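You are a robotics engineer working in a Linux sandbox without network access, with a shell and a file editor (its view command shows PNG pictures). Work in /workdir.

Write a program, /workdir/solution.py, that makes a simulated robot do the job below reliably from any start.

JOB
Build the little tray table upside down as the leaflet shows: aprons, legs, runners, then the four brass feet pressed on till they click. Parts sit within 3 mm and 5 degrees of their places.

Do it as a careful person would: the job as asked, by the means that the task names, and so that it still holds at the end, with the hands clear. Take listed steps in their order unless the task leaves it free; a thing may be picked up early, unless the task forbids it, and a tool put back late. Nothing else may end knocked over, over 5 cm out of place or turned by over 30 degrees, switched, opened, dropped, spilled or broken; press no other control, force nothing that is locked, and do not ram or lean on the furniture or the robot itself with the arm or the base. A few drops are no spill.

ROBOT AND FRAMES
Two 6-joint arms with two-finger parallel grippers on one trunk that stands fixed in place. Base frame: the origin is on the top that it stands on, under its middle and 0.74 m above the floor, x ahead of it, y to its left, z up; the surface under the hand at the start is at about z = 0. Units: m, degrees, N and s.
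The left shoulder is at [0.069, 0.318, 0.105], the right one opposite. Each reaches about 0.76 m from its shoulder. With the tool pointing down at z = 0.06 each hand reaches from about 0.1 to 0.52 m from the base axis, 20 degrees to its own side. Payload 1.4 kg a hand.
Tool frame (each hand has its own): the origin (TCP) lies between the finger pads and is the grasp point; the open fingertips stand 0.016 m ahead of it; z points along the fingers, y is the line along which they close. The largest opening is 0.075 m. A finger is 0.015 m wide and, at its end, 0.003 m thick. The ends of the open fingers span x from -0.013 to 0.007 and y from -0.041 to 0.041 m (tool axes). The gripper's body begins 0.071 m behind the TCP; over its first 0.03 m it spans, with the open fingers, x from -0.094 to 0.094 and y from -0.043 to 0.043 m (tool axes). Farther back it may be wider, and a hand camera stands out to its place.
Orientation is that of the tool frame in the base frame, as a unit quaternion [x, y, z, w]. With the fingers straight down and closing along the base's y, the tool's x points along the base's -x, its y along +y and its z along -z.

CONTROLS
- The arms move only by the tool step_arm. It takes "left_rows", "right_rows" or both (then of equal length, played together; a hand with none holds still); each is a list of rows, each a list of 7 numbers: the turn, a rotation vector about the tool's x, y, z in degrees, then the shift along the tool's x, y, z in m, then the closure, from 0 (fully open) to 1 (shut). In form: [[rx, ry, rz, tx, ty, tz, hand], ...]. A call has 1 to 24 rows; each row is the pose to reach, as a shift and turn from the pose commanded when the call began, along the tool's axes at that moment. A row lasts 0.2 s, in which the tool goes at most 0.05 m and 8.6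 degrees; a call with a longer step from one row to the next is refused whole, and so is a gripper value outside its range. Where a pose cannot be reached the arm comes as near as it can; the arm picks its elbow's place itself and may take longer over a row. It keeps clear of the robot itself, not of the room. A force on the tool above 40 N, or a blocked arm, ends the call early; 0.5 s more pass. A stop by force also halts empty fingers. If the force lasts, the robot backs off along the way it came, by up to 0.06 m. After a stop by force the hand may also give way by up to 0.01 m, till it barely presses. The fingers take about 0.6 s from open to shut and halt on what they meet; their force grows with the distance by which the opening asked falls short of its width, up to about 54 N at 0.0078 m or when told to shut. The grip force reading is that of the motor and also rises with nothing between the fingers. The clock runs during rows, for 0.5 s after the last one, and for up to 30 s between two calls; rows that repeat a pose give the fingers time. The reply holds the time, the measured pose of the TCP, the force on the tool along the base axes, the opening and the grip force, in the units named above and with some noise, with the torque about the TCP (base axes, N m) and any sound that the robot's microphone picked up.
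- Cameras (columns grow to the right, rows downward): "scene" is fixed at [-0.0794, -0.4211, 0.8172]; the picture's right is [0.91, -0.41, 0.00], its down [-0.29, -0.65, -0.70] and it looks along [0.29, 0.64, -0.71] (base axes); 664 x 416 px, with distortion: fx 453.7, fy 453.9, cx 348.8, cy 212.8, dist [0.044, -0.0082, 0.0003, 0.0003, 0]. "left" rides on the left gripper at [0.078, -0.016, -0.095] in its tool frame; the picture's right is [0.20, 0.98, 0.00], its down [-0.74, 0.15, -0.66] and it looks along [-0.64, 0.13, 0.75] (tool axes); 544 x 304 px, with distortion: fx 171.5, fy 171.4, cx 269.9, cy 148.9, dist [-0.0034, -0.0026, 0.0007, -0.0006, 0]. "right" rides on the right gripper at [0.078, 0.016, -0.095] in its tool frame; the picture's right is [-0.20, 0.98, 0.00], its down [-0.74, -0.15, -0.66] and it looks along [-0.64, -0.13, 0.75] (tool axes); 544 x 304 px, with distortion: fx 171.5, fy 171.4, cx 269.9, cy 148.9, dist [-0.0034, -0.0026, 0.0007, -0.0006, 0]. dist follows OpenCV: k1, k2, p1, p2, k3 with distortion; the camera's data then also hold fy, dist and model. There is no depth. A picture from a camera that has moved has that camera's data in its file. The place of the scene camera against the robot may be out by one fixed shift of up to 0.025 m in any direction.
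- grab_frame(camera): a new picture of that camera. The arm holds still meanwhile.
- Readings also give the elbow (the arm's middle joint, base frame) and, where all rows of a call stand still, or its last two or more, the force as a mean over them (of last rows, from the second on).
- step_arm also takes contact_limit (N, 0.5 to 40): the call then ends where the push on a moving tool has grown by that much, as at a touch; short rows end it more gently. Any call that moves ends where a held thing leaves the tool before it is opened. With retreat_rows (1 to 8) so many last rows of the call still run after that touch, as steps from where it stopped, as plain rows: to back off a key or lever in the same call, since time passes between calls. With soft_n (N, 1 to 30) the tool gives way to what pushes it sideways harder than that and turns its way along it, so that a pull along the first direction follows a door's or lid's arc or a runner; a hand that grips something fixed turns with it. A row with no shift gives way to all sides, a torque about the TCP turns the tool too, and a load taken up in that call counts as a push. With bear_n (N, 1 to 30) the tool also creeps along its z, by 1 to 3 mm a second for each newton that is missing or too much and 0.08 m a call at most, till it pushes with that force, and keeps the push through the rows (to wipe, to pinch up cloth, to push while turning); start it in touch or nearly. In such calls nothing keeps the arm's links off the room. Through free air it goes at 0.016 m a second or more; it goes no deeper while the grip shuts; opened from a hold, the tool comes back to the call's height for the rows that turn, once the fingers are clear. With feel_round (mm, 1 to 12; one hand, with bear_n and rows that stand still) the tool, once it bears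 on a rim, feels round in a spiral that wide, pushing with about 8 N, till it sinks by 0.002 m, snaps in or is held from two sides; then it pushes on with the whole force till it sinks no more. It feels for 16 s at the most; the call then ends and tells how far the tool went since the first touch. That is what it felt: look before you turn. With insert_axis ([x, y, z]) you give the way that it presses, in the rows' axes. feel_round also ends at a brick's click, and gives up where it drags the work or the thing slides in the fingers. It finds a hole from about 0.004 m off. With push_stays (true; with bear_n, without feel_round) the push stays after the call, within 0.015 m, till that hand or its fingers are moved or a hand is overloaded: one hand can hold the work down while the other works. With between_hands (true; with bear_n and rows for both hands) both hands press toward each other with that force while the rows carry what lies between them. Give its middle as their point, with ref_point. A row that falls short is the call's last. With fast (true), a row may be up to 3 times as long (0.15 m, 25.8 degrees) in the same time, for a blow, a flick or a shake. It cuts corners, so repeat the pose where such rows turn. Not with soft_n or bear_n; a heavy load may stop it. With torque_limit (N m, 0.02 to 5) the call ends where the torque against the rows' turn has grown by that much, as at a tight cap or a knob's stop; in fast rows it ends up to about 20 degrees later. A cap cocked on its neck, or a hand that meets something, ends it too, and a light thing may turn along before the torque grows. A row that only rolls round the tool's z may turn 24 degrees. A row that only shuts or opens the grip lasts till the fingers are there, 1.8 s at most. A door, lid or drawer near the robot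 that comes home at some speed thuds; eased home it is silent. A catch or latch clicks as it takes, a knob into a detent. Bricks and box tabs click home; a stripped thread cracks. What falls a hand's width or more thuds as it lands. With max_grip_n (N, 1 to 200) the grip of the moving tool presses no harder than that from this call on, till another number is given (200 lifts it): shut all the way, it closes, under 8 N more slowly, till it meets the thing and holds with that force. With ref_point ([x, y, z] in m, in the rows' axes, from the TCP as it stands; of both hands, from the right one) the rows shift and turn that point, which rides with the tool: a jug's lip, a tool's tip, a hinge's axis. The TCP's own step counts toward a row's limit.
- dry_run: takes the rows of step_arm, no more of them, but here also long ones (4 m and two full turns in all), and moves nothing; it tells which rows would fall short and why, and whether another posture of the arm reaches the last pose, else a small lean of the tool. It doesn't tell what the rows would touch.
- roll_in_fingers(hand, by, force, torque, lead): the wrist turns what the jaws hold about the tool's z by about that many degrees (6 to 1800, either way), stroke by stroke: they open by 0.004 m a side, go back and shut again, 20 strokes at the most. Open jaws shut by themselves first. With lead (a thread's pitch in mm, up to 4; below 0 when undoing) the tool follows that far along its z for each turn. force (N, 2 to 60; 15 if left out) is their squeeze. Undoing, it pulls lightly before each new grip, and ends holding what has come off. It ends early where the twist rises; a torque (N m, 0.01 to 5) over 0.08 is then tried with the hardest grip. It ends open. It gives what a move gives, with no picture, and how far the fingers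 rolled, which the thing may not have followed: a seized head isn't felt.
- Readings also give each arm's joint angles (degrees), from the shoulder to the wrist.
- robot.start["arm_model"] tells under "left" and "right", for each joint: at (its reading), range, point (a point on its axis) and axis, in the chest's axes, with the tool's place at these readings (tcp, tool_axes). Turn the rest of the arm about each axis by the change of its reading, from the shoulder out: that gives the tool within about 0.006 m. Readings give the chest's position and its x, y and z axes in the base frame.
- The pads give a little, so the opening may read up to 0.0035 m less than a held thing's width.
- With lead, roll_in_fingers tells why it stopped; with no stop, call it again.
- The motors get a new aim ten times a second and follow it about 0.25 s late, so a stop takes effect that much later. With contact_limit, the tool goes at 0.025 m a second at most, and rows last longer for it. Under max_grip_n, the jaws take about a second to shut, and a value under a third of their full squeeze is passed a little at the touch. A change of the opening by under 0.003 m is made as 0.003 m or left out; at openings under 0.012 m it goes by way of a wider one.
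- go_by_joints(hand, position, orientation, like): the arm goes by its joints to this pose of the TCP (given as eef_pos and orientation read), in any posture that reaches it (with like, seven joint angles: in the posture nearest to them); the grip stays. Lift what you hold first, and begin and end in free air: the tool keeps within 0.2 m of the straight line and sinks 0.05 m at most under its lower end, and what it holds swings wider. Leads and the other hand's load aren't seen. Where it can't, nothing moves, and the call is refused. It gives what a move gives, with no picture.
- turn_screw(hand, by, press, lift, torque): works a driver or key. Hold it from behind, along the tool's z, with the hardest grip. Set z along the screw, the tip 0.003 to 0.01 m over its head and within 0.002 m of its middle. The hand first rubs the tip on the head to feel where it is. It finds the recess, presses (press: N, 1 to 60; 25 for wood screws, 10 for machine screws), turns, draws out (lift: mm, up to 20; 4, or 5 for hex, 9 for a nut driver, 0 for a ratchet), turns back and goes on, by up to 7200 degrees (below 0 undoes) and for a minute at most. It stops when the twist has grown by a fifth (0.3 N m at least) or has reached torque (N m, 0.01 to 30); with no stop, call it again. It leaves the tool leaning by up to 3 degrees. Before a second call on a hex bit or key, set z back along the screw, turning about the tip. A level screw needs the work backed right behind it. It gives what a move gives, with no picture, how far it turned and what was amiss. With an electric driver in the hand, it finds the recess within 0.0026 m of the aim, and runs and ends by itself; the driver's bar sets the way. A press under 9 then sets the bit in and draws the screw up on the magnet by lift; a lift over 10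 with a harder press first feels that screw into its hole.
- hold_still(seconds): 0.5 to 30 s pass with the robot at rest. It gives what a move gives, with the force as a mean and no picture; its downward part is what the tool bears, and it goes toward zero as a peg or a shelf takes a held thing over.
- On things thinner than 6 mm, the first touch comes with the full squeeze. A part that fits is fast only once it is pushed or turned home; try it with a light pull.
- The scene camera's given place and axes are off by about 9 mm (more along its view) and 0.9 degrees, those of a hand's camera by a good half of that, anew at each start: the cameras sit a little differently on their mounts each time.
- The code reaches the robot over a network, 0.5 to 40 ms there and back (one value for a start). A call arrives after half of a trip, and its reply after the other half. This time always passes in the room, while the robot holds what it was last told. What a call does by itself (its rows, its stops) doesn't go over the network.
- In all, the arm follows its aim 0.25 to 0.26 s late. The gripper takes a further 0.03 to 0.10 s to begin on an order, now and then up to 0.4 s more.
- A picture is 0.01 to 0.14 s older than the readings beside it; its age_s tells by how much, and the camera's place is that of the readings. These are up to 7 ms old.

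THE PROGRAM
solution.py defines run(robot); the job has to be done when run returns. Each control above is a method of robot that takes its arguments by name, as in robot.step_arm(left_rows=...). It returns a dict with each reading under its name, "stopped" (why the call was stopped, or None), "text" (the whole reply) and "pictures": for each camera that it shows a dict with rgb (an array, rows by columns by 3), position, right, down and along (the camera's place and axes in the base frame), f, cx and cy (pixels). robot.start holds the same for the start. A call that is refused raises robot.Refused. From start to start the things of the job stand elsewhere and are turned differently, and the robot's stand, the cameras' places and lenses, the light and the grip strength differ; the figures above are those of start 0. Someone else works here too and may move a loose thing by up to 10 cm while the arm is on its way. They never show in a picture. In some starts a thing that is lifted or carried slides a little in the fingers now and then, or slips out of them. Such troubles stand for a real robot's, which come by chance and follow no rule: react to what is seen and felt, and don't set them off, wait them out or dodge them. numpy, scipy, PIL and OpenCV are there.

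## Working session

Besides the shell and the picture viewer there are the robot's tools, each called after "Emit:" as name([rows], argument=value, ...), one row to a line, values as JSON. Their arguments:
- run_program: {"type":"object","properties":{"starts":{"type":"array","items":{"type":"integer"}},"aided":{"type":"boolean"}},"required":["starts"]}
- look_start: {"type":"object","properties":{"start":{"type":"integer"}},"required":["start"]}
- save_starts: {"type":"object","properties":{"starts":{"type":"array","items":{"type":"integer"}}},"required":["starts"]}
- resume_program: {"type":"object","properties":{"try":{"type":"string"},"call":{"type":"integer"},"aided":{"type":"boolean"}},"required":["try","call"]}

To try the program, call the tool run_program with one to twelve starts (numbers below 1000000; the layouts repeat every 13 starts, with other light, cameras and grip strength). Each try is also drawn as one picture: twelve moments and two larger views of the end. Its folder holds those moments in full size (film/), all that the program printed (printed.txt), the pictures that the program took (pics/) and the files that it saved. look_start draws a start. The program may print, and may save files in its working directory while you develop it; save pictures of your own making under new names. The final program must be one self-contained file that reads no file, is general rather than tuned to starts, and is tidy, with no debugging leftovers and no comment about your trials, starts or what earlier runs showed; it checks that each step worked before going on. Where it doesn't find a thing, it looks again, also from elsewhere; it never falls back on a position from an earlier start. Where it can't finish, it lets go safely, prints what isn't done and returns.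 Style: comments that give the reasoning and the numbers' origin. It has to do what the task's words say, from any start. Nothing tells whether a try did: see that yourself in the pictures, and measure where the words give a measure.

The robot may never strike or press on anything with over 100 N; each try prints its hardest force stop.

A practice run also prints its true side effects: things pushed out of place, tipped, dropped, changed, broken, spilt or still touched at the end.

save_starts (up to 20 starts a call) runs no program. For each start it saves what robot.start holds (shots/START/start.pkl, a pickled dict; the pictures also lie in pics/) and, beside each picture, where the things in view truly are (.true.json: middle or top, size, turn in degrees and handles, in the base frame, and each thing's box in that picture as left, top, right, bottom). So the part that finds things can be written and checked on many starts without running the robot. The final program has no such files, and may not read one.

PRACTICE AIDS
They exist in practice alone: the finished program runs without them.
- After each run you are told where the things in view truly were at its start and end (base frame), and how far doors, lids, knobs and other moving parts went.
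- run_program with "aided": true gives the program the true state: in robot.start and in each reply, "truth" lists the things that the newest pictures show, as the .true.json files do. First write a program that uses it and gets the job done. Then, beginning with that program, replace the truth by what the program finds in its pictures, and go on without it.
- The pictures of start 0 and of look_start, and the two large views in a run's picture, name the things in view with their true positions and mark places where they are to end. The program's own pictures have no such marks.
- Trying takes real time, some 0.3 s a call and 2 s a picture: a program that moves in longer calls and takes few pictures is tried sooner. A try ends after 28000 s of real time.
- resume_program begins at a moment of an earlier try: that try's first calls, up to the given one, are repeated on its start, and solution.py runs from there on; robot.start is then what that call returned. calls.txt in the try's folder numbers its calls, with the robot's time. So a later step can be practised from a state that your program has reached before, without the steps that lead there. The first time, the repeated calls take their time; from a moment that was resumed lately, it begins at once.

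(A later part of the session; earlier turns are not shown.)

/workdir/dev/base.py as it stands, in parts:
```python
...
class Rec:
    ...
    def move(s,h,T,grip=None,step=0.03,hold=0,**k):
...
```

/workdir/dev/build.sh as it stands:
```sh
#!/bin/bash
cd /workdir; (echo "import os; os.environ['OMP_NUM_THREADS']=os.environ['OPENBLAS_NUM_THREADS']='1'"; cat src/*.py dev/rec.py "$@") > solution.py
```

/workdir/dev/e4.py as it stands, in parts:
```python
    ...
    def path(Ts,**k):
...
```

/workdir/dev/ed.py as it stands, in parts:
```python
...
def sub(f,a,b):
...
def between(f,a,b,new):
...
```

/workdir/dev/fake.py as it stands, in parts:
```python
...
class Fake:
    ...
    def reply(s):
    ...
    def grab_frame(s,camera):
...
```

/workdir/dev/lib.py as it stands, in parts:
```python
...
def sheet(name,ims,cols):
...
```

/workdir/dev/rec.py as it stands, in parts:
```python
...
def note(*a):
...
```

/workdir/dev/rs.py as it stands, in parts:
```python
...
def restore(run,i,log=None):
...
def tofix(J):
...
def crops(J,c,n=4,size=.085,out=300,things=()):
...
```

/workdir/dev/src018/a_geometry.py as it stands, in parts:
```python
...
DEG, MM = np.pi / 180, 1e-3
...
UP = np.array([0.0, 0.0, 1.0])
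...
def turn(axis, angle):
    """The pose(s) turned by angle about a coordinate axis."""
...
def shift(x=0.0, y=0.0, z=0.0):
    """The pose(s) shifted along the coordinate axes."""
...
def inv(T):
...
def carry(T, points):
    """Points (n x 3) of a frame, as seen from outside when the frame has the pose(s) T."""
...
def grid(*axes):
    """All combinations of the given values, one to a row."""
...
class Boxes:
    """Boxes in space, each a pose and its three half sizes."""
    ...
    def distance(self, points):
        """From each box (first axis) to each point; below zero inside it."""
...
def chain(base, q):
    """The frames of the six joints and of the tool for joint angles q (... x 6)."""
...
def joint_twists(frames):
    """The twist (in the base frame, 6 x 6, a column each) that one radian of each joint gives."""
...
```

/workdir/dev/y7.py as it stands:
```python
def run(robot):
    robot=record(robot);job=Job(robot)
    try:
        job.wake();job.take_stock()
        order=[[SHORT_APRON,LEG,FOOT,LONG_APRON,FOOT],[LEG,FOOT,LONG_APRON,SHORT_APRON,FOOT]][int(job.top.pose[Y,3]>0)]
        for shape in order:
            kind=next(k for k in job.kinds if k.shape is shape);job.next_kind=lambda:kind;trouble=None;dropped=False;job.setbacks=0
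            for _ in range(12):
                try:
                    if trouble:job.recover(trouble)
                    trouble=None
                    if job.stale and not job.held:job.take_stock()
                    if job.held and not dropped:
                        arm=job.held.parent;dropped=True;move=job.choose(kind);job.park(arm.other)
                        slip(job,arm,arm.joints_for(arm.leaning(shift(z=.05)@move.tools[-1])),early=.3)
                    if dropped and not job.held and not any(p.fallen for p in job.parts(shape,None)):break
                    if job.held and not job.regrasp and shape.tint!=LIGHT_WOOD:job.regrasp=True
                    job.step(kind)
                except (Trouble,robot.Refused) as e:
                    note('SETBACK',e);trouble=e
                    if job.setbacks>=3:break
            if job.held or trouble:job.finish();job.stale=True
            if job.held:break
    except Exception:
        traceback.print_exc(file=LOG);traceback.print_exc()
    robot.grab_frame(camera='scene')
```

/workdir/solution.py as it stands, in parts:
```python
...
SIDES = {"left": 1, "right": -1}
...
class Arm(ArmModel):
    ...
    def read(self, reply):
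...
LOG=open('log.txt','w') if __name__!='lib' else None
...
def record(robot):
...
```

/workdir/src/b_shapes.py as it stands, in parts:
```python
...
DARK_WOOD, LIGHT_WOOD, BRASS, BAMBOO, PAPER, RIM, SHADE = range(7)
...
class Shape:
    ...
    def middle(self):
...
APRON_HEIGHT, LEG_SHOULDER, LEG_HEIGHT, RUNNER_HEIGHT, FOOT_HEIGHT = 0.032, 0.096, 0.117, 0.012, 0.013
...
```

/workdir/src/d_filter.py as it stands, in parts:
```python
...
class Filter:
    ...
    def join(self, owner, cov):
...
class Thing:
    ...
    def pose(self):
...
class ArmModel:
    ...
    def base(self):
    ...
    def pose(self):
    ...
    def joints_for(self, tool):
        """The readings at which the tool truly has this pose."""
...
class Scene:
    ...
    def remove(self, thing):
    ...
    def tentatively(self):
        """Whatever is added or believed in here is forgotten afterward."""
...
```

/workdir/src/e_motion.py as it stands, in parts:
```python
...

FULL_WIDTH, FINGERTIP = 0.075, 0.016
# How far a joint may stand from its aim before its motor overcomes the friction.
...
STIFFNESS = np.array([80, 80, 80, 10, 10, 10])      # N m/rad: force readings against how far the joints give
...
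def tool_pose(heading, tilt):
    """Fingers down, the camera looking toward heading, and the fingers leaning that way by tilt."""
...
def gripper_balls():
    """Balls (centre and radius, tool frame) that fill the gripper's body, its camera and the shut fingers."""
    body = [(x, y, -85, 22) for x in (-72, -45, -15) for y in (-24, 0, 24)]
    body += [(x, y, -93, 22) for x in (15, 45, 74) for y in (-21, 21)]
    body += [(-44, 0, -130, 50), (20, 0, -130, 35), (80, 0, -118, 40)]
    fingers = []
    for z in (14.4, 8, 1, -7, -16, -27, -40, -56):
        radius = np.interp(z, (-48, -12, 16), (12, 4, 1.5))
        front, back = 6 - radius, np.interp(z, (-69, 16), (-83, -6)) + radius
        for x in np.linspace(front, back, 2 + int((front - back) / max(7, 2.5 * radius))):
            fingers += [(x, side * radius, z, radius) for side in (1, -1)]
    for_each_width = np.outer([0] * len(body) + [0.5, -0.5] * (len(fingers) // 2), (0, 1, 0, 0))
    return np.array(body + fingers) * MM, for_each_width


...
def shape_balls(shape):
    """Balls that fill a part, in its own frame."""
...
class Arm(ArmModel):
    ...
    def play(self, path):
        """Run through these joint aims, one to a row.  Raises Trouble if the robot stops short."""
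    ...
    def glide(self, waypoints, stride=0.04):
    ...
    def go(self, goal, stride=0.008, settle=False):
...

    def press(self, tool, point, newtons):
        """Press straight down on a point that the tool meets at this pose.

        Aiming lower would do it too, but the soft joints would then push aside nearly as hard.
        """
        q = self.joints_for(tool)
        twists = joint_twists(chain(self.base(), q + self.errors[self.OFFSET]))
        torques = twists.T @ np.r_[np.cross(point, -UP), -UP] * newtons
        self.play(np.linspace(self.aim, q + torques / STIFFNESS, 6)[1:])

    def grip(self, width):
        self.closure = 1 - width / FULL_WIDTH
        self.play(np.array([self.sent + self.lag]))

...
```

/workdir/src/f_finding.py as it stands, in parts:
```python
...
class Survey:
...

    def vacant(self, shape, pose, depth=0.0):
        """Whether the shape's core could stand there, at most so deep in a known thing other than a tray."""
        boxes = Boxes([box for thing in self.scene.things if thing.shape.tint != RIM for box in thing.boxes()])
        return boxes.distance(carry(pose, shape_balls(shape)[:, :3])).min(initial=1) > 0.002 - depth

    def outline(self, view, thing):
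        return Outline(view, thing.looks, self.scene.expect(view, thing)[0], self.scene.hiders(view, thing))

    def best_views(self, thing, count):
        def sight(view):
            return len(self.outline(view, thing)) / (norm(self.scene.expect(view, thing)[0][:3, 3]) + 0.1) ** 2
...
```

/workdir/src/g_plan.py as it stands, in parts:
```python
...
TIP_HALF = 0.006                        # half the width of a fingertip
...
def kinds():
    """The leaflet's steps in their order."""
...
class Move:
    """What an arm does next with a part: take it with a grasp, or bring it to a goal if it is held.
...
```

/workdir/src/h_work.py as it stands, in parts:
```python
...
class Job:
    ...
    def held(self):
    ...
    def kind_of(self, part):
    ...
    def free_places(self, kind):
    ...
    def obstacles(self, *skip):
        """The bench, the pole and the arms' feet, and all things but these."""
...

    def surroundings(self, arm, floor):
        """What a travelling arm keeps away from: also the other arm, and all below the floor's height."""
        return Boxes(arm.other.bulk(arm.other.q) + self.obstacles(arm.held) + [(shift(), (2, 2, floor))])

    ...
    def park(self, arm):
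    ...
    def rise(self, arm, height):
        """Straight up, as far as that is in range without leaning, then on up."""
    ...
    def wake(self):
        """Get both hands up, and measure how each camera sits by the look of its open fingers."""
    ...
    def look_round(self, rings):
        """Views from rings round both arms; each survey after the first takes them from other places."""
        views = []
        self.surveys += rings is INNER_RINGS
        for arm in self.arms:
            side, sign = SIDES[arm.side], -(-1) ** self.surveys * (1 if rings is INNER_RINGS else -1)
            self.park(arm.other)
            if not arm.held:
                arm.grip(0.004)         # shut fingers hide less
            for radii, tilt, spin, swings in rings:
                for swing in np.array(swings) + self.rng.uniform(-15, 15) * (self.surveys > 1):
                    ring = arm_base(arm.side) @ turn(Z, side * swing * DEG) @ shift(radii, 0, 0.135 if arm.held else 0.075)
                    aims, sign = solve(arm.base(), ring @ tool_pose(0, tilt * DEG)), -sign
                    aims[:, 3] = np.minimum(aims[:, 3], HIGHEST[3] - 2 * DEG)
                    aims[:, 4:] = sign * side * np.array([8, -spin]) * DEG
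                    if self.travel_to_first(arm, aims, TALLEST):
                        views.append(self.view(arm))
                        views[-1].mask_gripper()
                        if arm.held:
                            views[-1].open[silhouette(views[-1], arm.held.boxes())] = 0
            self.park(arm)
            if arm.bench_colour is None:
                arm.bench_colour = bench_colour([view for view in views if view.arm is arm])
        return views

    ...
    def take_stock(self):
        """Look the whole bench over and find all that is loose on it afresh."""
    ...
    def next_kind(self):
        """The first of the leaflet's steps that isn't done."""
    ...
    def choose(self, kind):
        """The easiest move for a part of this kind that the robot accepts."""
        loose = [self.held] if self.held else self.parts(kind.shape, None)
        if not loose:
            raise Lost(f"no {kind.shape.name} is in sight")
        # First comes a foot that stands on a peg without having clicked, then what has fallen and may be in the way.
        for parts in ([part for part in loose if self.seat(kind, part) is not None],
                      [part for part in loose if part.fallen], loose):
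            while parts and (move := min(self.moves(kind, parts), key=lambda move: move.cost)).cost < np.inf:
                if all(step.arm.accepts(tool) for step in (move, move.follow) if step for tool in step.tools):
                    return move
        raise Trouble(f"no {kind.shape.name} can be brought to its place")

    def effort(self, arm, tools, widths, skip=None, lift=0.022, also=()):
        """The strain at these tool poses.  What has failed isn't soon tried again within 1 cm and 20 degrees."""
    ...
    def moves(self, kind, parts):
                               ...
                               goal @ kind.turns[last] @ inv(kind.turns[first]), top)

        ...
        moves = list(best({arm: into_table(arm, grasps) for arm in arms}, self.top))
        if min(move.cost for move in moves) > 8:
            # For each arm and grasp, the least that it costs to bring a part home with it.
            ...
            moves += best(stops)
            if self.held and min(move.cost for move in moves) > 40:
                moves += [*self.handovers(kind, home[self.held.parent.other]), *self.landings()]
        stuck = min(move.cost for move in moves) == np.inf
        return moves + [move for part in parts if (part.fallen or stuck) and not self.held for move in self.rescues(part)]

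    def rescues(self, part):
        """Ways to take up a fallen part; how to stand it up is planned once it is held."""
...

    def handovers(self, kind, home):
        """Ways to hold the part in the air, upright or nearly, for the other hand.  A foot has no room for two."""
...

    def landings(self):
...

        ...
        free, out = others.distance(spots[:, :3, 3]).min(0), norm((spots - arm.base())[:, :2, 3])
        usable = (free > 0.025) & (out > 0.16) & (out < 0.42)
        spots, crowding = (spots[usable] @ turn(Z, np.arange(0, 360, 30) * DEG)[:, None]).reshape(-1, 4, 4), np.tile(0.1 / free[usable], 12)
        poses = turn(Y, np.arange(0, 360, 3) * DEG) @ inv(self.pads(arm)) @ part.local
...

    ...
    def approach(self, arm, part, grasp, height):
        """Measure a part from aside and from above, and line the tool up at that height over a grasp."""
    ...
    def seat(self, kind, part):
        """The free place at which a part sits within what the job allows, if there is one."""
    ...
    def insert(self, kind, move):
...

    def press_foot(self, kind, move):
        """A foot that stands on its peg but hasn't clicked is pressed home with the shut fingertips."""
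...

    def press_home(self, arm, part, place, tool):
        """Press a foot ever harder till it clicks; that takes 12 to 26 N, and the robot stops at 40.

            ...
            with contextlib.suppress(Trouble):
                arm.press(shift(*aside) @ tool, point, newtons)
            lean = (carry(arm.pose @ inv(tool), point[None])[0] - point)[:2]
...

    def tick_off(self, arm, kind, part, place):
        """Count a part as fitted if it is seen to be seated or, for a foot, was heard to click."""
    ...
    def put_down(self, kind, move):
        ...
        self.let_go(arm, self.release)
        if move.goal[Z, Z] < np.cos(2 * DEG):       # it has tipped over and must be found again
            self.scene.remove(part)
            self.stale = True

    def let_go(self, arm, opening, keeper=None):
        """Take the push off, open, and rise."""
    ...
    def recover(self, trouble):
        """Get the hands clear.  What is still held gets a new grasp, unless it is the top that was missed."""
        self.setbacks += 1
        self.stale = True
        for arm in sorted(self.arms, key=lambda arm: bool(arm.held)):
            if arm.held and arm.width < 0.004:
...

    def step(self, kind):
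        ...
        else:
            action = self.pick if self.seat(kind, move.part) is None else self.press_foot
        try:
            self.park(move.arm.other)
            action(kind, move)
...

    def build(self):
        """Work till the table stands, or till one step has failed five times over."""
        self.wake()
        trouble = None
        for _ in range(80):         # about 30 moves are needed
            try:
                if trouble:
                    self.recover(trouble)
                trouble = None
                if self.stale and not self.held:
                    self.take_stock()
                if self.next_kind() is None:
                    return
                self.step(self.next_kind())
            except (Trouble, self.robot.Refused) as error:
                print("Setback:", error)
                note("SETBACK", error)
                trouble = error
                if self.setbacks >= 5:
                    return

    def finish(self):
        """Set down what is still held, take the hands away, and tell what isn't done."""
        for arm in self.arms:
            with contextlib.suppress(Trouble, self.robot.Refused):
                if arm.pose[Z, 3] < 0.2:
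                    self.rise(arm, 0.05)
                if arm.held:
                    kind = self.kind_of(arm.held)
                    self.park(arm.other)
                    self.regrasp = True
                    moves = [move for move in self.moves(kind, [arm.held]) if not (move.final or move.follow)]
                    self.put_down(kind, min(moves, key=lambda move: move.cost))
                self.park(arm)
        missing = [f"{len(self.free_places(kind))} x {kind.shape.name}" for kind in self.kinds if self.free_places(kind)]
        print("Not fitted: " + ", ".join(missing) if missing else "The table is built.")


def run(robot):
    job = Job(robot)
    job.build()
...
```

```bash
cd /workdir/dev; cat ed.py; cat f3.py; cat pl.py; cat pf.py
```

```text
import os;os.chdir('/workdir/src')
def sub(f,a,b):
    f=[x for x in sorted(os.listdir('.')) if x.startswith(f)][0] if '/' not in f else f
    s=open(f).read();assert s.count(a)==1,(f,a,s.count(a));open(f,'w').write(s.replace(a,b))
def between(f,a,b,new):
    f=[x for x in sorted(os.listdir('.')) if x.startswith(f)][0] if '/' not in f else f
    s=open(f).read();assert s.count(a)==1,(f,a,s.count(a));i=s.index(a);j=s.index(b,i) if b else len(s);open(f,'w').write(s[:i]+new+s[j:])
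# the whole stock-taking on recorded surveys
from rs import *
import lib
lib.note=lambda *a:print('   ',*[round(float(x),2) if isinstance(x,(float,np.floating)) else np.round(x,0) if isinstance(x,np.ndarray) else x for x in a],flush=True) if '-v' in sys.argv and a[0]!='hole' else None
for a in sys.argv[1:]:
    if a[0]=='-':continue
    run,i=a.split(':');J=restore(run,int(i));J.surveys=2;J.look_closely=lambda spot:[];t0=time.time()
    J.take_stock();F=tofix(J);print(a,'cpu %.0f'%(time.time()-t0))
    for t in J.truth:
        sh=KIND.get(t['name'])
        if sh in (None,TOP):continue
        c=[(F@th.pose@sh.middle) for th in J.scene.things if th.shape is sh]
        b=min(c,key=lambda P:norm(P[:3,3]-t['centre']),default=np.eye(4));e=(b[:3,3]-t['centre'])*1e3
        if norm(e)>5 or t['tilt']>10 or b[2,2]<.98:print('  ',t['name'],t['centre'],t['tilt'],'err',e.round(),'tilt %.0f'%(np.arccos(b[2,2])/DEG),'MISSED' if norm(e)>6 else '')
# the whole plan on a recorded survey, with moves taken as done
from sv import *
import lib,resource
from fake import Fake
def job(run,which=0,data=None):
    log,wake,out=data or surveys(run);R=Fake(0);R.start=dict(log[0][2]);R.dry_run=lambda **k:dict(text='ok');R.go_by_joints=lambda **k:dict(R.start,stopped=None)
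    J=Job(R);arms={a.side:a for a in J.arms}
    for i,s,p,w,t in wake:J.scene.observe(View(withrgb(p),arms[s],w),Thing(fingers_shape(FULL_WIDTH),np.eye(4),arms[s]))
    V=[];J.truth=[]
    for i,s,p,w,tr in out[which]:
        v=View(withrgb(p),arms[s],w);v.mask_gripper();V.append(v)
        J.truth+=[t for t in tr if not any(o['name']==t['name'] and norm(np.subtract(o['centre'],t['centre']))<.004 for o in J.truth)]
    cut=[i for i in range(1,len(V)) if V[i].arm.side=='left' and V[i-1].arm.side=='right'][0]
    for s,a in arms.items():a.bench_colour=bench_colour([v for v in V[:cut] if v.arm is a])
    J.look_round=lambda rings:V[:cut] if rings is INNER_RINGS else V[cut:]
    return J
def cached(run):
    f=f'/tmp/job_{run}.pkl'
    if not os.path.exists(f) or '-f' in sys.argv:
        J=job(run);t=time.time();J.take_stock();print(run,'stock %.0f'%(time.time()-t),len(J.scene.things))
        pickle.dump(([a.errors for a in J.arms],[(t.shape.name,t.pose) for t in J.scene.things]),open(f,'wb'))
    E,T=pickle.load(open(f,'rb'));log0=next(stream(f'../runs/{run}/log.pkl'));R=Fake(0);R.start=dict(log0[2]);R.dry_run=lambda **k:dict(text='ok');R.go_by_joints=lambda **k:dict(R.start,stopped=None)
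    J=Job(R);ALL={s.name:s for s in SEARCHES}
    for a,e in zip(J.arms,E):a.errors=e;a.width=.02
    for n,P in T:J.scene.add(ALL[n],P,spread(.2,1))
    J.top=J.parts(TOP,None)[0];return J
if __name__=='__main__':
  for run in [r for a in sys.argv[1:] if a[0]!='-' for r in RUNS(a)]:
    J=cached(run);print(run)
    for n in range(40):
        kind=J.next_kind()
        if kind is None:break
        t=time.time()
        try:m=J.choose(kind)
        except Trouble as e:print('   !!!',e);break
        g=twist(inv(tool_pose(0,0))@m.grasp)*SC;tip=(m.grasp@shift(z=FINGERTIP))[:3,3]/MM
        print('   %-11s %s %s cost %.1f tip %s tilt %.0f open %.0f %s cpu %.1f'%(kind.shape.name,m.arm.side[0],(m.part.pose[:2,3]/MM).round(),m.cost,tip.round(),np.arcsin(m.grasp[2,0])/DEG,m.opening/MM,'' if m.final else 'VIA %s'%(m.goal[:3,3]/MM).round(),time.time()-t))
        if m.final:m.part.local=m.goal;m.part.parent=J.top
        else:m.part.local=m.goal
  print('rss',resource.getrusage(0).ru_maxrss/1024)
# plans for fallen parts, with moves taken as done
from pl import *
rng=np.random.default_rng(int(sys.argv[1]))
def drop(J,kind,part):
    sh=kind.shape;home=part.pose[:3,3].copy()
    for _ in range(500):
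        u=rng.uniform(0,1.1);c=home*(1-u)+J.top.pose[:3,3]*u+rng.normal(0,.04,3)
        R={LEG:turn(Y,np.pi/2)@turn(Z,rng.integers(2)*np.pi/2),FOOT:turn(Y,rng.choice([1,2])*np.pi/2)}.get(sh,turn(X,rng.choice([-1,1])*np.pi/2))
        P=shift(c[0],c[1])@turn(Z,rng.uniform(0,7))@R@inv(sh.middle);g=float(J.scene.ground(P@sh.middle))
        P[2,3]+=g-carry(P,sh.sharp[:,0])[:,2].min();B=shape_balls(sh).copy();B[:,3]/=1.25
        for dz in ((0,) if sh is FOOT or g>.01 else (0,.008,.01)):
            if clearance(Boxes(J.obstacles(part)[1:]),placed(shift(z=dz)@P,B)).min()>0 and min(norm((a.base()-P@sh.middle)[:2,3]) for a in J.arms)<.47:part.local=shift(z=dz)@P;return
def apply(J,kind,m):
    p=m.part
    if m.follow:m.arm.held=None;p.parent=None;p.local=m.goal;m=m.follow
    if p.parent is None:
        p.parent=m.arm;p.local=inv(m.grasp);m.arm.held=p;m.arm.q=m.arm.joints_for(m.tools[0]);m.arm.width=m.thickness
        J.regrasp=abs(m.grasp[Z,Y])>.1 or m.grasp[Z,Z]>-np.cos(32*DEG);J.release=m.opening;return
    m.arm.held=None;J.regrasp=False;p.local=m.goal;p.parent=J.top if m.final else None
    if not m.final and m.goal[2,2]<.999 and p.shape is FOOT:
        t=np.arccos(m.goal[2,2])/DEG;c=(m.goal@FOOT.middle)[:3,3];g=float(J.scene.ground(m.goal))
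        t=0 if t<52 else 90 if t<126 else 180
        p.local=shift(c[0],c[1],g+(.009 if t==90 else .0065))@turn(Z,np.arctan2(m.goal[1,2],m.goal[0,2]))@turn(Y,t*DEG)@inv(FOOT.middle)
runs=RUNS('015')
for run in rng.permutation(runs)[:int(sys.argv[2])]:
    J=cached(run)
    for kind in J.kinds:
        parts=J.parts(kind.shape,None);n=rng.integers(len(parts)) if parts else 0
        for i,(p,place) in enumerate(zip(parts,kind.places[rng.permutation(len(kind.places))])):
            if i==n:
                drop(J,kind,p);out=[];t=time.time();c=(inv(J.top.pose)@p.pose@p.shape.middle)[:3,3];w=(p.pose@p.shape.middle)[:3,3]
                others=[q for q in parts[i+1:]];ok=False
                for k in range(10):
                    loose=[J.held or p]
                    m=min(J.moves(kind,loose),key=lambda m:m.cost)
                    if m.cost==np.inf:out.append('STUCK');break
                    T=m.tools[0];what='take' if not J.held else 'IN' if m.final else 'hand' if m.follow else 'put%.0f'%(np.arccos(min(1,m.goal[2,2]))/DEG)
                    out.append('%s %s c%.0f t%.0f'%(what,m.arm.side[0],m.cost,np.arccos(-T[2,2])/DEG)+(' '+str((m.goal[:3,3]*1e3).round().astype(int)) if m.follow else ''))
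                    apply(J,kind,m)
                    if what=='IN':ok=True;break
                print(run[-2:],kind.shape.name,(w*1e3).round().astype(int),'on top' if (np.abs(c[:2])<(.13,.095)).all() else '','|'.join(out),'cpu %.0f'%(time.time()-t),flush=True)
                for a in J.arms:a.held=None
                J.regrasp=False
                if ok:continue
            p.local=J.free_places(kind)[0];p.parent=J.top
```

```bash
cd /workdir/dev; cat > /tmp/e.py <<'E'
import sys;sys.path.insert(0,'/workdir/dev')
from ed import *
sub('e_','''    body = [(x, y, -85, 22) for x in (-72, -45, -15) for y in (-24, 0, 24)]
''','''    body = [(x, y, z, 22) for x, z in ((-76, -72), (-72, -85), (-45, -85), (-15, -85)) for y in (-24, 0, 24)]
''')
sub('h_','''        usable = (free > 0.025) & (out > 0.16) & (out < 0.42)
''','''        usable = (free > 0.025) & (out > 0.16) & (out < 0.42) & (self.inland(spots) > 0.03)
''')
sub('h_','''    def surroundings(self, arm, floor):''','''    def inland(self, poses):
        """How far poses surely are from the bench's edge: all is bench between the things that stand on it."""
        stands = [arm.base() for arm in self.arms] + [shift()]
        for thing in self.scene.things:
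            if thing.shape.deck:
                stands += [thing.pose @ shift(*corner) for corner in grid((1, -1), (1, -1)) * thing.shape.deck[:2]]
        hull = cv2.convexHull(np.float32(stands)[:, :2, 3].copy())
        return np.array([cv2.pointPolygonTest(hull, tuple(pose[:2, 3]), True) for pose in poses])

    def surroundings(self, arm, floor):''')
E
python3 /tmp/e.py; cat rs.py; (timeout 560 python3 f3.py -v 019_start54:8 > /tmp/f3.txt 2>&1 &) ; timeout 560 python3 pf.py 1 4
```

```text
# a job restored at one of a run's surveys
from lib import *
import lib
from fake import Fake
ALL={s.name:s for s in SEARCHES}
NAMES={**KIND,'leg tray':LEG_TRAY,'apron tray':APRON_TRAY}
def states(run):
    out=[]
    for k,d in stream(f'../runs/{run}/states.pkl'):
        if k=='state':out.append([d])
        else:out[-1].append(d)
    return out
def restore(run,i,log=None):
    log=log or loadlog(run);st,*groups=states(run)[i]
    R=Fake(0);R.start=dict(log[0][2]);R.dry_run=lambda **k:dict(text='ok');R.go_by_joints=lambda **k:dict(R.start,stopped=None)
    J=Job(R);arms={a.side:a for a in J.arms};own=J.scene.filter.owners
    for a,d in zip(J.arms,st['arms']):vars(a).update(d);a.sent=a.aim
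    for n,P,par in st['things']:J.scene.add(ALL[n],P,np.eye(6))
    for t,(n,P,par) in zip(own[2:],st['things']):
        t.parent=None if par is None else own[par]
        if par is not None and par<2:own[par].held=t
    J.scene.filter.cov=st['cov'];J.setbacks=st['setbacks'];J.top=(J.parts(TOP,None)+[None])[0]
    P=[(p,r.get('truth') or []) for n,k,r in log if n=='grab_frame' for c,p in r['pictures'].items() if c!='scene'];G=[];J.truth=[]
    for g in groups:
        G.append([])
        for n,s,w in g:
            v=View(withrgb(P[n-1][0]),arms[s],w);v.mask_gripper();v.number=n;G[-1].append(v)
            J.truth+=[t for t in P[n-1][1] if not any(o['name']==t['name'] and norm(np.subtract(o['centre'],t['centre']))<.004 for o in J.truth)]
    for a in J.arms:
        if a.bench_colour is None:a.bench_colour=bench_colour([v for v in G[0] if v.arm is a])
        a.q=a.aim=a.sent=np.array([90*SIDES[a.side],-5,80,80,0,0])*DEG
    J.groups=G;it=iter(G);J.look_round=lambda rings:list(next(it,[]));J.views=[v for g in G for v in g]
    return J
def tofix(J):
    t=truepose([t for t in J.truth if t['name']=='tray table top'][0])
    if (inv(J.top.pose)@t)[0,0]<0:t=t@turn(Z,np.pi)
    return t@inv(J.top.pose)
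def crops(J,c,n=4,size=.085,out=300,things=()):
    rows=[]
    def px(v,p):s=carry(inv(v.arm.camera(v.q)[0]),p[None]);return v.project(s)[0],s[0]
    ok=[v for v in J.views if px(v,c)[1][2]>.03 and v.shows(px(v,c)[0][None])[0]]
    for v in sorted(ok,key=lambda v:norm(px(v,c)[1]))[:n]:
        u,s=px(v,c);k=out/(2*size*171/s[2]);M=np.array([[k,0,out/2-k*u[0]],[0,k,out/2-k*u[1]]])
        im=cv2.warpAffine(np.clip(v.rgb,0,255).astype('u1'),M,(out,out),flags=cv2.INTER_CUBIC)
        for t in things:
            o=Outline(v,t.shape,inv(v.arm.camera(v.q)[0])@t.pose,Boxes([]))
            for p in o.pixel:cv2.circle(im,tuple(((M@np.r_[p,1])*16).astype(int)),10,(0,255,0),-1,cv2.LINE_AA,4)
        cv2.putText(im,str(v.number),(3,16),0,.5,(255,255,0),1);rows.append(im)
    return rows+[np.zeros((out,out,3),'u1')]*(n-len(rows))
if __name__=='__main__':
    ims=[]
    for a in sys.argv[2:]:
        run,i=a.split(':');J=restore(run,int(i));F=inv(tofix(J))
        for t in J.truth:
            if sys.argv[1] in t['name'] and t['name'] in KIND and t.get('tilt',0)>10:
                print(t);ims+=crops(J,carry(F,np.array([t['centre']]))[0],6,.02 if 'brass' in t['name'] else .11 if 'long' in t['name'] else .085)
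    sheet('../pics/a.png',ims,6)
34 long apron [320 127  22] on top take l c12 t0|hand l c5 t90 [ 400 -250  100]|IN r c1 t25 cpu 6
34 short apron [269 -51  19]  take r c13 t15|hand r c4 t90 [300 200 100]|IN l c0 t10 cpu 7
34 leg [285 280  29] on top take l c22 t20|put93 l c48 t23|take r c18 t33|put0 r c12 t60|take l c1 t25|IN l c0 t25 cpu 17
34 runner [279 502  17]  take l c11 t0|hand l c18 t90 [ 350 -250  100]|put0 r c7 t15|take l c3 t5|IN l c0 t5 cpu 10
34 foot [266 252  27] on top take l c64 t25|put72 l c29 t38|take r c28 t29|put33 r c16 t32|take l c1 t5|IN l c1 t5 cpu 29
38 long apron [282 290  22] on top take l c17 t0|hand l c4 t90 [ 400 -200  100]|IN r c1 t20 cpu 7
38 short apron [347   0   9]  take r c20 t0|hand r c8 t90 [350 200 100]|IN l c0 t10 cpu 9
38 leg [294 196  29] on top take r c19 t38|put0 r c3 t55|take l c0 t0|IN l c0 t0 cpu 8
38 runner [223  70  12]  take l c13 t10|hand l c18 t90 [ 350 -250  100]|put0 r c7 t10|take l c3 t5|IN l c0 t5 cpu 13
38 foot [247 436  11]  take l c45 t40|put105 l c40 t35|take l c19 t25|put24 l c13 t41|take l c2 t10|IN l c1 t10 cpu 28
30 long apron [ 280 -271   22] on top take r c11 t0|hand r c18 t78 [200 200  60]|put0 l c3 t5|take r c1 t5|IN r c1 t5 cpu 5
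30 short apron [ 259 -430   19]  take r c11 t0|hand r c5 t90 [300 150 100]|IN l c0 t25 cpu 5
30 leg [ 287 -140   29] on top take l c16 t35|put0 l c12 t55|take r c1 t0|IN r c0 t0 cpu 8
30 runner [ 198 -396   25]  take r c12 t0|hand r c17 t90 [350 250 100]|put0 l c10 t10|take r c5 t0|IN r c3 t0 cpu 12
30 foot [258 -33   9]  take l c23 t30|put24 l c13 t36|take r c2 t15|IN r c1 t15 cpu 14
33 long apron [ 399 -142   19]  take r c12 t5|hand r c6 t78 [400 200  60]|IN l c0 t5 cpu 3
33 short apron [326 -46  17]  take r c16 t0|hand r c7 t78 [300 250  60]|IN l c1 t5 cpu 4
33 leg [420 211  11]  take l c14 t35|put0 l c12 t55|take l c0 t10|IN l c0 t10 cpu 7
33 runner [259 381  25]  take l c11 t0|hand l c4 t90 [ 300 -200  100]|IN r c0 t20 cpu 9
33 foot [393 303   6]  take l c59 t35|put105 l c39 t40|take l c19 t25|put24 l c13 t41|take l c2 t15|IN l c1 t15 cpu 27
```

```bash
cd /workdir/dev; cat > t.py <<'E'
from rs import *
import lib
J=restore('019_start54',10);F=inv(tofix(J))
ims=[]
for t in J.truth:
    if t['name']=='long apron':print(t);ims+=crops(J,carry(F,np.array([t['centre']]))[0],4,.13)
sheet('../pics/a.png',ims,4)
E
python3 t.py; python3 f3.py -v 019_start54:10 | grep -v "True$"
```

```text
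{'name': 'long apron', 'centre': [0.358, -0.465, 0.021], 'size': [0.2, 0.008, 0.032], 'yaw': -90.0, 'tilt': 9, 'foot_top_z': [0.005, 0.038]}
{'name': 'long apron', 'centre': [0.4, -0.412, 0.019], 'size': [0.2, 0.008, 0.032], 'yaw': -63.0, 'tilt': 89, 'foot_top_z': [0.013, 0.025]}
    fallen long apron [ 396. -408.   11.] 42/0.43 42/0.43 42/0.42 42/0.43 42/0.42 42/0.42 42/0.42 42/0.43
    fallen long apron [ 350. -414.   26.] 10/0.14 5/0.06 0/0.00 0/0.07 10/0.14 9/0.13 6/0.07 5/0.07
    found long apron [ 405. -401.   17.] [ -0. -10.   0.] 0.43 0.69 42.02 False
    fallen long apron [ 350. -466.   26.] 0/0.61 0/0.52 0/0.23 23/0.37 19/0.30 9/0.15 0/0.37 9/0.14
    found long apron [ 349. -492.   30.] [ -0.   3. -10.] 0.37 0.64 23.43 False
019_start54:10 cpu 147
   long apron [0.358, -0.465, 0.021] 9 err [  2. -30.  -6.] tilt 165 MISSED
   long apron [0.4, -0.412, 0.019] 89 err [-1. -0. -1.] tilt 89 
   short apron [0.456, -0.254, 0.004] 90 err [ 0. -1. -0.] tilt 89 
   brass foot [0.277, 0.541, -0.731] 88 err [ 119. -322.  743.] tilt 0 MISSED
```

View /workdir/pics/a.png

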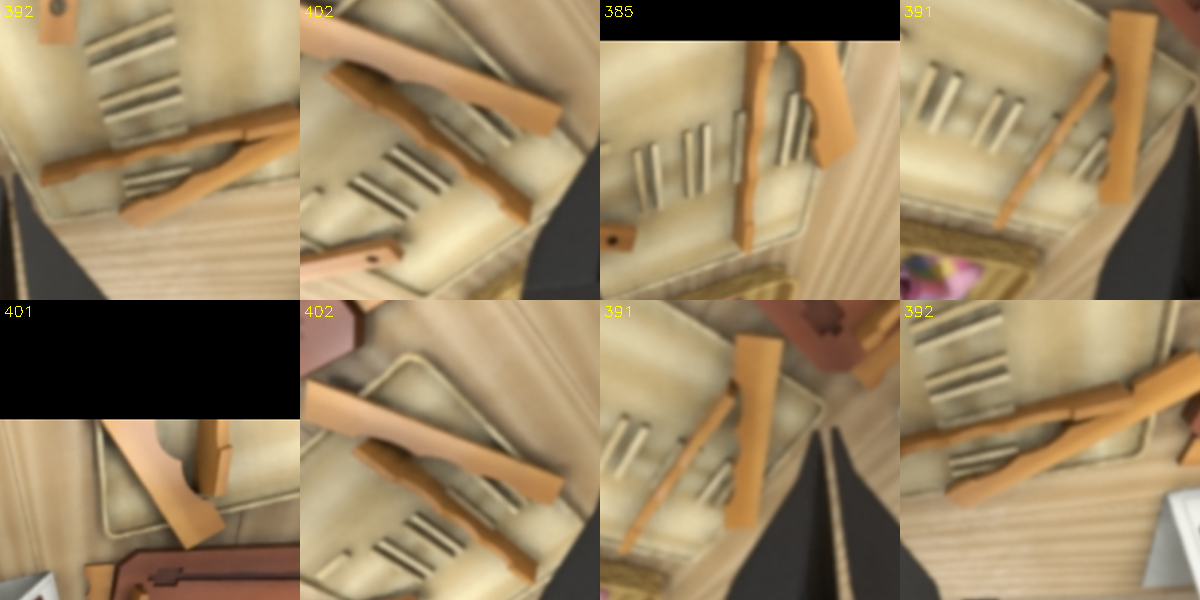

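```bash
cd /workdir/dev; cat > /tmp/e.py <<'E'
import sys;sys.path.insert(0,'/workdir/dev')
from ed import *
between('f_','    def vacant(','    def outline(','''    def vacant(self, shape, pose, depth=0.0):
        """Whether the shape's core could stand there, at most so deep in a known thing other than a tray.

        A tenth of it may lie deeper, for an end can reach into an apron's scallop or a leg's slot.
        """
        boxes = Boxes([box for thing in self.scene.things if thing.shape.tint != RIM for box in thing.boxes()])
        gaps = boxes.distance(carry(pose, shape_balls(shape)[:, :3])).min(0, initial=1)
        return np.mean(gaps < 0.002 - depth) < 0.1

''')
between('e_','    def press(','    def grip(','''    def pressing(self, tool, point, newtons):
        """The joint aim that presses straight down on a point which the tool meets at this pose.

        Aiming lower would do it too, but the soft joints would then push aside nearly as hard.
        """
        q = self.joints_for(tool)
        twists = joint_twists(chain(self.base(), q + self.errors[self.OFFSET]))
        return q + twists.T @ np.r_[np.cross(point, -UP), -UP] * newtons / STIFFNESS

    def ease_to(self, aim):
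        self.play(np.linspace(self.aim, aim, 6)[1:])

''')
sub('h_','arm.press(shift(*aside) @ tool, point, newtons)','arm.ease_to(arm.pressing(shift(*aside) @ tool, point, newtons))')
sub('h_','''        stuck = min(move.cost for move in moves) == np.inf
        return moves + [move for part in parts if (part.fallen or stuck) and not self.held for move in self.rescues(part)]
''','''        for part in [] if self.held else parts:
            if part.fallen or cheapest(moves).cost == np.inf:
                moves += self.rescues(part)
            if cheapest(moves).cost == np.inf:
                moves += self.drags(part)
        return moves
''')
sub('h_','(move := min(self.moves(kind, parts), key=lambda move: move.cost)).cost','(move := cheapest(self.moves(kind, parts))).cost')
sub('h_','if min(move.cost for move in moves) > 8:','if cheapest(moves).cost > 8:')
sub('h_','if self.held and min(move.cost for move in moves) > 40:','if self.held and cheapest(moves).cost > 40:')
sub('h_','    def handovers(','''    def drags(self, part):
        """Ways to draw a part that can't be pinched into the open, the shut fingertips pressing on its middle."""
        core = carry(part.pose, shape_balls(part.shape)[:, :3])
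        walls = Boxes([(pose, half) for pose, half in self.obstacles(part)
                       if pose[Z, 3] + np.abs(pose[Z, :3]) @ half > core[:, Z].min()])
        column = (part.pose @ part.shape.middle)[:3, 3] + np.outer(np.arange(0, 0.06, 0.0005), UP)
        point = column[Boxes(part.boxes()).distance(column).min(0) <= 0][-1]
        heading, tilt, lean = grid(range(0, 360, 15), range(-30, 31, 15), range(-24, 25, 12)).T * DEG
        tools = (shift(*point) @ shift(z=TIP_HALF * np.abs(np.sin(tilt))) @ turn(Z, heading) @ turn(X, lean)
                 @ tool_pose(0, tilt) @ shift(z=-FINGERTIP))
        angle, length = grid(np.arange(0, 360, 30) * DEG, (0.025, 0.05)).T
        ways = shift(*np.multiply.outer([length * np.cos(angle), length * np.sin(angle)], np.linspace(0, 1, 5)))
        gaps = walls.distance(carry(ways, core)).min(0)
        free = gaps.min((1, 2)) > min(gaps[0, 0].min(), 0.012) - 0.001
        for way in ways[free][np.argsort(-np.minimum(gaps[free, -1], 0.06).mean(-1))[:8]]:
            with self.scene.tentatively():
                goal = part.local = way[-1] @ part.local
                onward = min([100] + [move.cost for move in self.rescues(part)])
            for arm in self.arms:
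                costs = self.effort(arm, way[::2, None] @ tools, SHUT, part).mean(0) + 5 * np.hypot(tilt, lean)
                yield Move(costs.min() + onward, arm, part, inv(part.pose) @ tools[costs.argmin()], None, None, goal)

    def handovers(''')
between('h_','    def press_foot(','    def press_home(','''    def touch(self, arm, part, grasp):
        """Set the shut fingertips on a part."""
        arm.grip(SHUT)
        self.approach(arm, part, grasp, 0.008)
        arm.go(part.pose @ grasp, 0.002)

    def press_foot(self, kind, move):
        """A foot that stands on its peg but hasn't clicked is pressed home with the fingertips."""
        arm, part, place = move.arm, move.part, self.seat(kind, move.part)
        grasp = shift(z=FOOT_HEIGHT - (move.grasp @ shift(z=FINGERTIP))[Z, 3]) @ move.grasp
        arm.snapped = False
        self.touch(arm, part, grasp)
        self.press_home(arm, part, place, part.pose @ grasp)
        arm.glide([arm.q])
        self.rise(arm, 0.03)
        self.tick_off(arm, kind, part, place)

    def drag(self, _, move):
        """Under 6 N the pads hold better than the wood below.  The soft arm trails, so it aims a fifth farther."""
        arm, part, way = move.arm, move.part, (move.goal - move.part.pose)[:3, 3]
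        self.touch(arm, part, move.grasp)
        tools = shift(*np.outer(way, np.linspace(0, 1.2, 20))) @ part.pose @ move.grasp
        aims = np.array([arm.pressing(tool, (tool @ shift(z=FINGERTIP))[:3, 3], 6) for tool in tools])
        arm.ease_to(aims[0])
        arm.play(aims)
        note("dragged", (arm.pose - tools[0])[:3, 3] / MM, way / MM, arm.reply[arm.side + "_ft_force"])
        arm.glide([arm.q])
        self.rise(arm, 0.03)
        self.lose_sight_of(part)

    def lose_sight_of(self, part):
        """A part that has been tipped over or dragged must be found again."""
        self.scene.remove(part)
        self.setbacks += 1
        self.stale = True

''')
sub('h_','''        if move.goal[Z, Z] < np.cos(2 * DEG):       # it has tipped over and must be found again
            self.scene.remove(part)
            self.stale = True
''','''        if move.goal[Z, Z] < np.cos(2 * DEG):
            self.lose_sight_of(part)
''')
sub('h_','''        else:
            action = self.pick if self.seat(kind, move.part) is None else self.press_foot
''','''        elif move.opening is None:
            action = self.drag
        else:
            action = self.pick if self.seat(kind, move.part) is None else self.press_foot
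''')
sub('h_','arm.grip(0.004)         # shut','arm.grip(SHUT)          # shut')
sub('e_','FULL_WIDTH, FINGERTIP = 0.075, 0.016','FULL_WIDTH, SHUT, FINGERTIP = 0.075, 0.004, 0.016')
between('h_','    def build(self):','def run(robot)','''    def build(self):
        """Work till the table stands, or till nine setbacks have passed without a part going in."""
        self.wake()
        trouble = None
        for _ in range(100):        # about 30 moves are needed
            try:
                if trouble:
                    self.recover(trouble)
                trouble = None
                if self.next_kind() is None or self.setbacks >= 9:
                    return
                if self.stale and not self.held:
                    self.take_stock()
                else:
                    self.step(self.next_kind())
            except (Trouble, self.robot.Refused) as error:
                print("Setback:", error)
                note("SETBACK", error)
                trouble = error
                self.setbacks += 1

    def set_aside(self, arm):
        """Put down what is held.  If the hand meets the bench first, the part is low enough to be let go."""
        part, self.regrasp = arm.held, True
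        self.park(arm.other)
        moves = [move for move in self.moves(self.kind_of(part), [part]) if not (move.final or move.follow)]
        try:
            self.put_down(None, cheapest(moves))
        except Trouble:
            if arm.held and (part.pose - cheapest(moves).goal)[Z, 3] < 0.02:
                self.let_go(arm, self.release)

    def finish(self):
        """Take the hands away, empty, and tell what isn't done."""
        for arm in self.arms:
            with contextlib.suppress(Trouble, self.robot.Refused):
                if arm.pose[Z, 3] < 0.2:
                    self.rise(arm, 0.05)
                if arm.held:
                    self.set_aside(arm)
                self.park(arm)
        missing = [f"{len(self.free_places(kind))} x {kind.shape.name}" for kind in self.kinds if self.free_places(kind)]
        print("Not fitted: " + ", ".join(missing) if missing else "The table is built.")


''')
sub('h_','''        self.setbacks += 1
        self.stale = True
        for arm in sorted''','''        self.stale = True
        for arm in sorted''')
open('g_plan.py','a').write('''

def cheapest(moves):
    return min(moves, key=lambda move: move.cost)
''')
E
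python3 /tmp/e.py; tail -c 700 ../src/g_plan.py; for f in ../src/*.py; do tail -c 3 $f | xxd -p; done
cat > t.py <<'E'
from rs import *
import lib
lib.note=lambda *a:None
J=restore('019_start54',2);J.stale=False
kind=J.kinds[1];t=time.time()
m=J.choose(kind);print(m.cost,m.arm.side,m.opening,(m.goal-m.part.pose)[:3,3],m.tools[0],time.time()-t)
E
python3 t.py
```

```text
a place in the top if the move is final.  Else it is a spot on the bench or, if
    there is a move of the other arm to follow on, in the air.
    """

    def __init__(self, cost, arm, part, grasp, opening, thickness, goal=None, top=None, follow=None):
        self.cost, self.arm, self.part, self.grasp = cost, arm, part, grasp
        self.opening, self.thickness, self.goal, self.follow = opening, thickness, goal, follow
        self.final, self.tools = top is not None, [] if part.parent else [part.pose @ grasp]
        if goal is not None:
            self.tools.append((top.pose if top else np.eye(4)) @ goal @ grasp)


def cheapest(moves):
    return min(moves, key=lambda move: move.cost)
17.884856304917523 right None [ 0.0125 -0.0217  0.    ] [[ 0.      1.     -0.      0.4466]
 [ 1.     -0.     -0.     -0.2504]
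 [ 0.      0.     -1.      0.0245]
 [ 0.      0.      0.      1.    ]] 6.874801874160767bash: xxd: command not found
bash: xxd: command not found
bash: xxd: command not found
bash: xxd: command not found
bash: xxd: command not found
bash: xxd: command not found
bash: xxd: command not found
bash: xxd: command not found
```

```bash
cd /workdir/dev; cat > x5.py <<'E'
_run=run
def run(robot):
    if not all(s in (robot.start.get('pictures') or {}) for s in SIDES):
        P={s:robot.grab_frame(camera=s)['pictures'][s] for s in SIDES}
        robot.start=dict(robot.hold_still(seconds=.5),pictures=P)
    robot=record(robot);t=time.process_time()
    try:_run(robot)
    except Exception:
        traceback.print_exc(file=LOG);traceback.print_exc()
    robot.grab_frame(camera='scene');print('clock',robot.clock,'cpu %.0f'%(time.process_time()-t))
E
sed -i "s/note('SETBACK',e);trouble=e/note('SETBACK',e);trouble=e;job.setbacks+=1/; s/job.setbacks>=3/job.setbacks>=5/; s/range(12)/range(14)/" y7.py
bash build.sh dev/slip.py dev/x5.py; python3 -c "exec(open('/workdir/solution.py').read())" && rm -f log.txt; sed -n 96,101p ../runs/019_start54/calls.txt
```

```text
96 200.5 s step_arm
97 204.7 s step_arm
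98 206.0 s step_arm
99 206.7 s step_arm
100 208.0 s step_arm
101 209.1 s step_arm
```

Emit:
resume_program(try="019_start54", call=99, aided=true)

```text
start 54: the program ran to its end; ended at 2355 s after 1031 calls; force stops 0; side effects: none; picture: runs/020_start54/film.png
truly, at the start (base frame, m): tray table top middle [0.315, -0.204, 0.009], turned -12.0 degrees; long apron middle [0.36, -0.465, 0.021], turned -90.0 degrees; short apron middle [0.27, -0.465, 0.021], turned -90.0 degrees; foot runner middle [0.163, 0.016, 0.017], turned 54.0 degrees; long apron middle [0.405, -0.465, 0.021], turned -90.0 degrees; short apron middle [0.475, -0.461, 0.016], turned -89.0 degrees; foot runner middle [0.163, -0.474, 0.017], turned 157.0 degrees; forked leg middle [0.367, 0.251, 0.064], turned -90.0 degrees; forked leg middle [0.367, 0.181, 0.064], turned -90.0 degrees; forked leg middle [0.368, 0.111, 0.064], turned -90.0 degrees; forked leg middle [0.368, 0.041, 0.064], turned -90.0 degrees; brass foot middle [0.404, 0.245, 0.012], turned 163.0 degrees; brass foot middle [0.328, 0.093, 0.012], turned -5.0 degrees; brass foot middle [0.313, 0.19, 0.012], turned -62.0 degrees; brass foot middle [0.464, 0.066, 0.007], turned 39.0 degrees; apron tray middle [0.31, -0.465, 0.008], turned -90.0 degrees
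truly, at the end (base frame, m): tray table top middle [0.315, -0.205, 0.009], turned -12.0 degrees; long apron middle [0.328, -0.14, 0.027], turned -12.0 degrees; short apron middle [0.42, -0.226, 0.027], turned 78.0 degrees; foot runner middle [0.234, -0.188, 0.113], turned 78.0 degrees; long apron middle [0.301, -0.269, 0.027], turned -12.0 degrees; short apron middle [0.209, -0.182, 0.027], turned 78.0 degrees; foot runner middle [0.395, -0.221, 0.113], turned 78.0 degrees; forked leg middle [0.248, -0.123, 0.07], turned -12.0 degrees; forked leg middle [0.22, -0.253, 0.07], turned 168.0 degrees; forked leg middle [0.382, -0.285, 0.07], turned 168.0 degrees; forked leg middle [0.408, -0.157, 0.07], turned 168.0 degrees; brass foot middle [0.22, -0.253, 0.126], turned -137.0 degrees; brass foot middle [0.248, -0.123, 0.126], turned -17.0 degrees; brass foot middle [0.382, -0.285, 0.126], turned 16.0 degrees; brass foot middle [0.408, -0.157, 0.126], turned 103.0 degrees; apron tray middle [0.31, -0.465, 0.008], turned -90.0 degrees
Setback: no short apron is in sight
Setback: the right arm stopped short (stopped in row 6 (right hand): the held thing left the tool; the commanded pose is now the measured one)
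Setback: a foot isn't where it was
The table is built.
clock 2355.0 cpu 444
```

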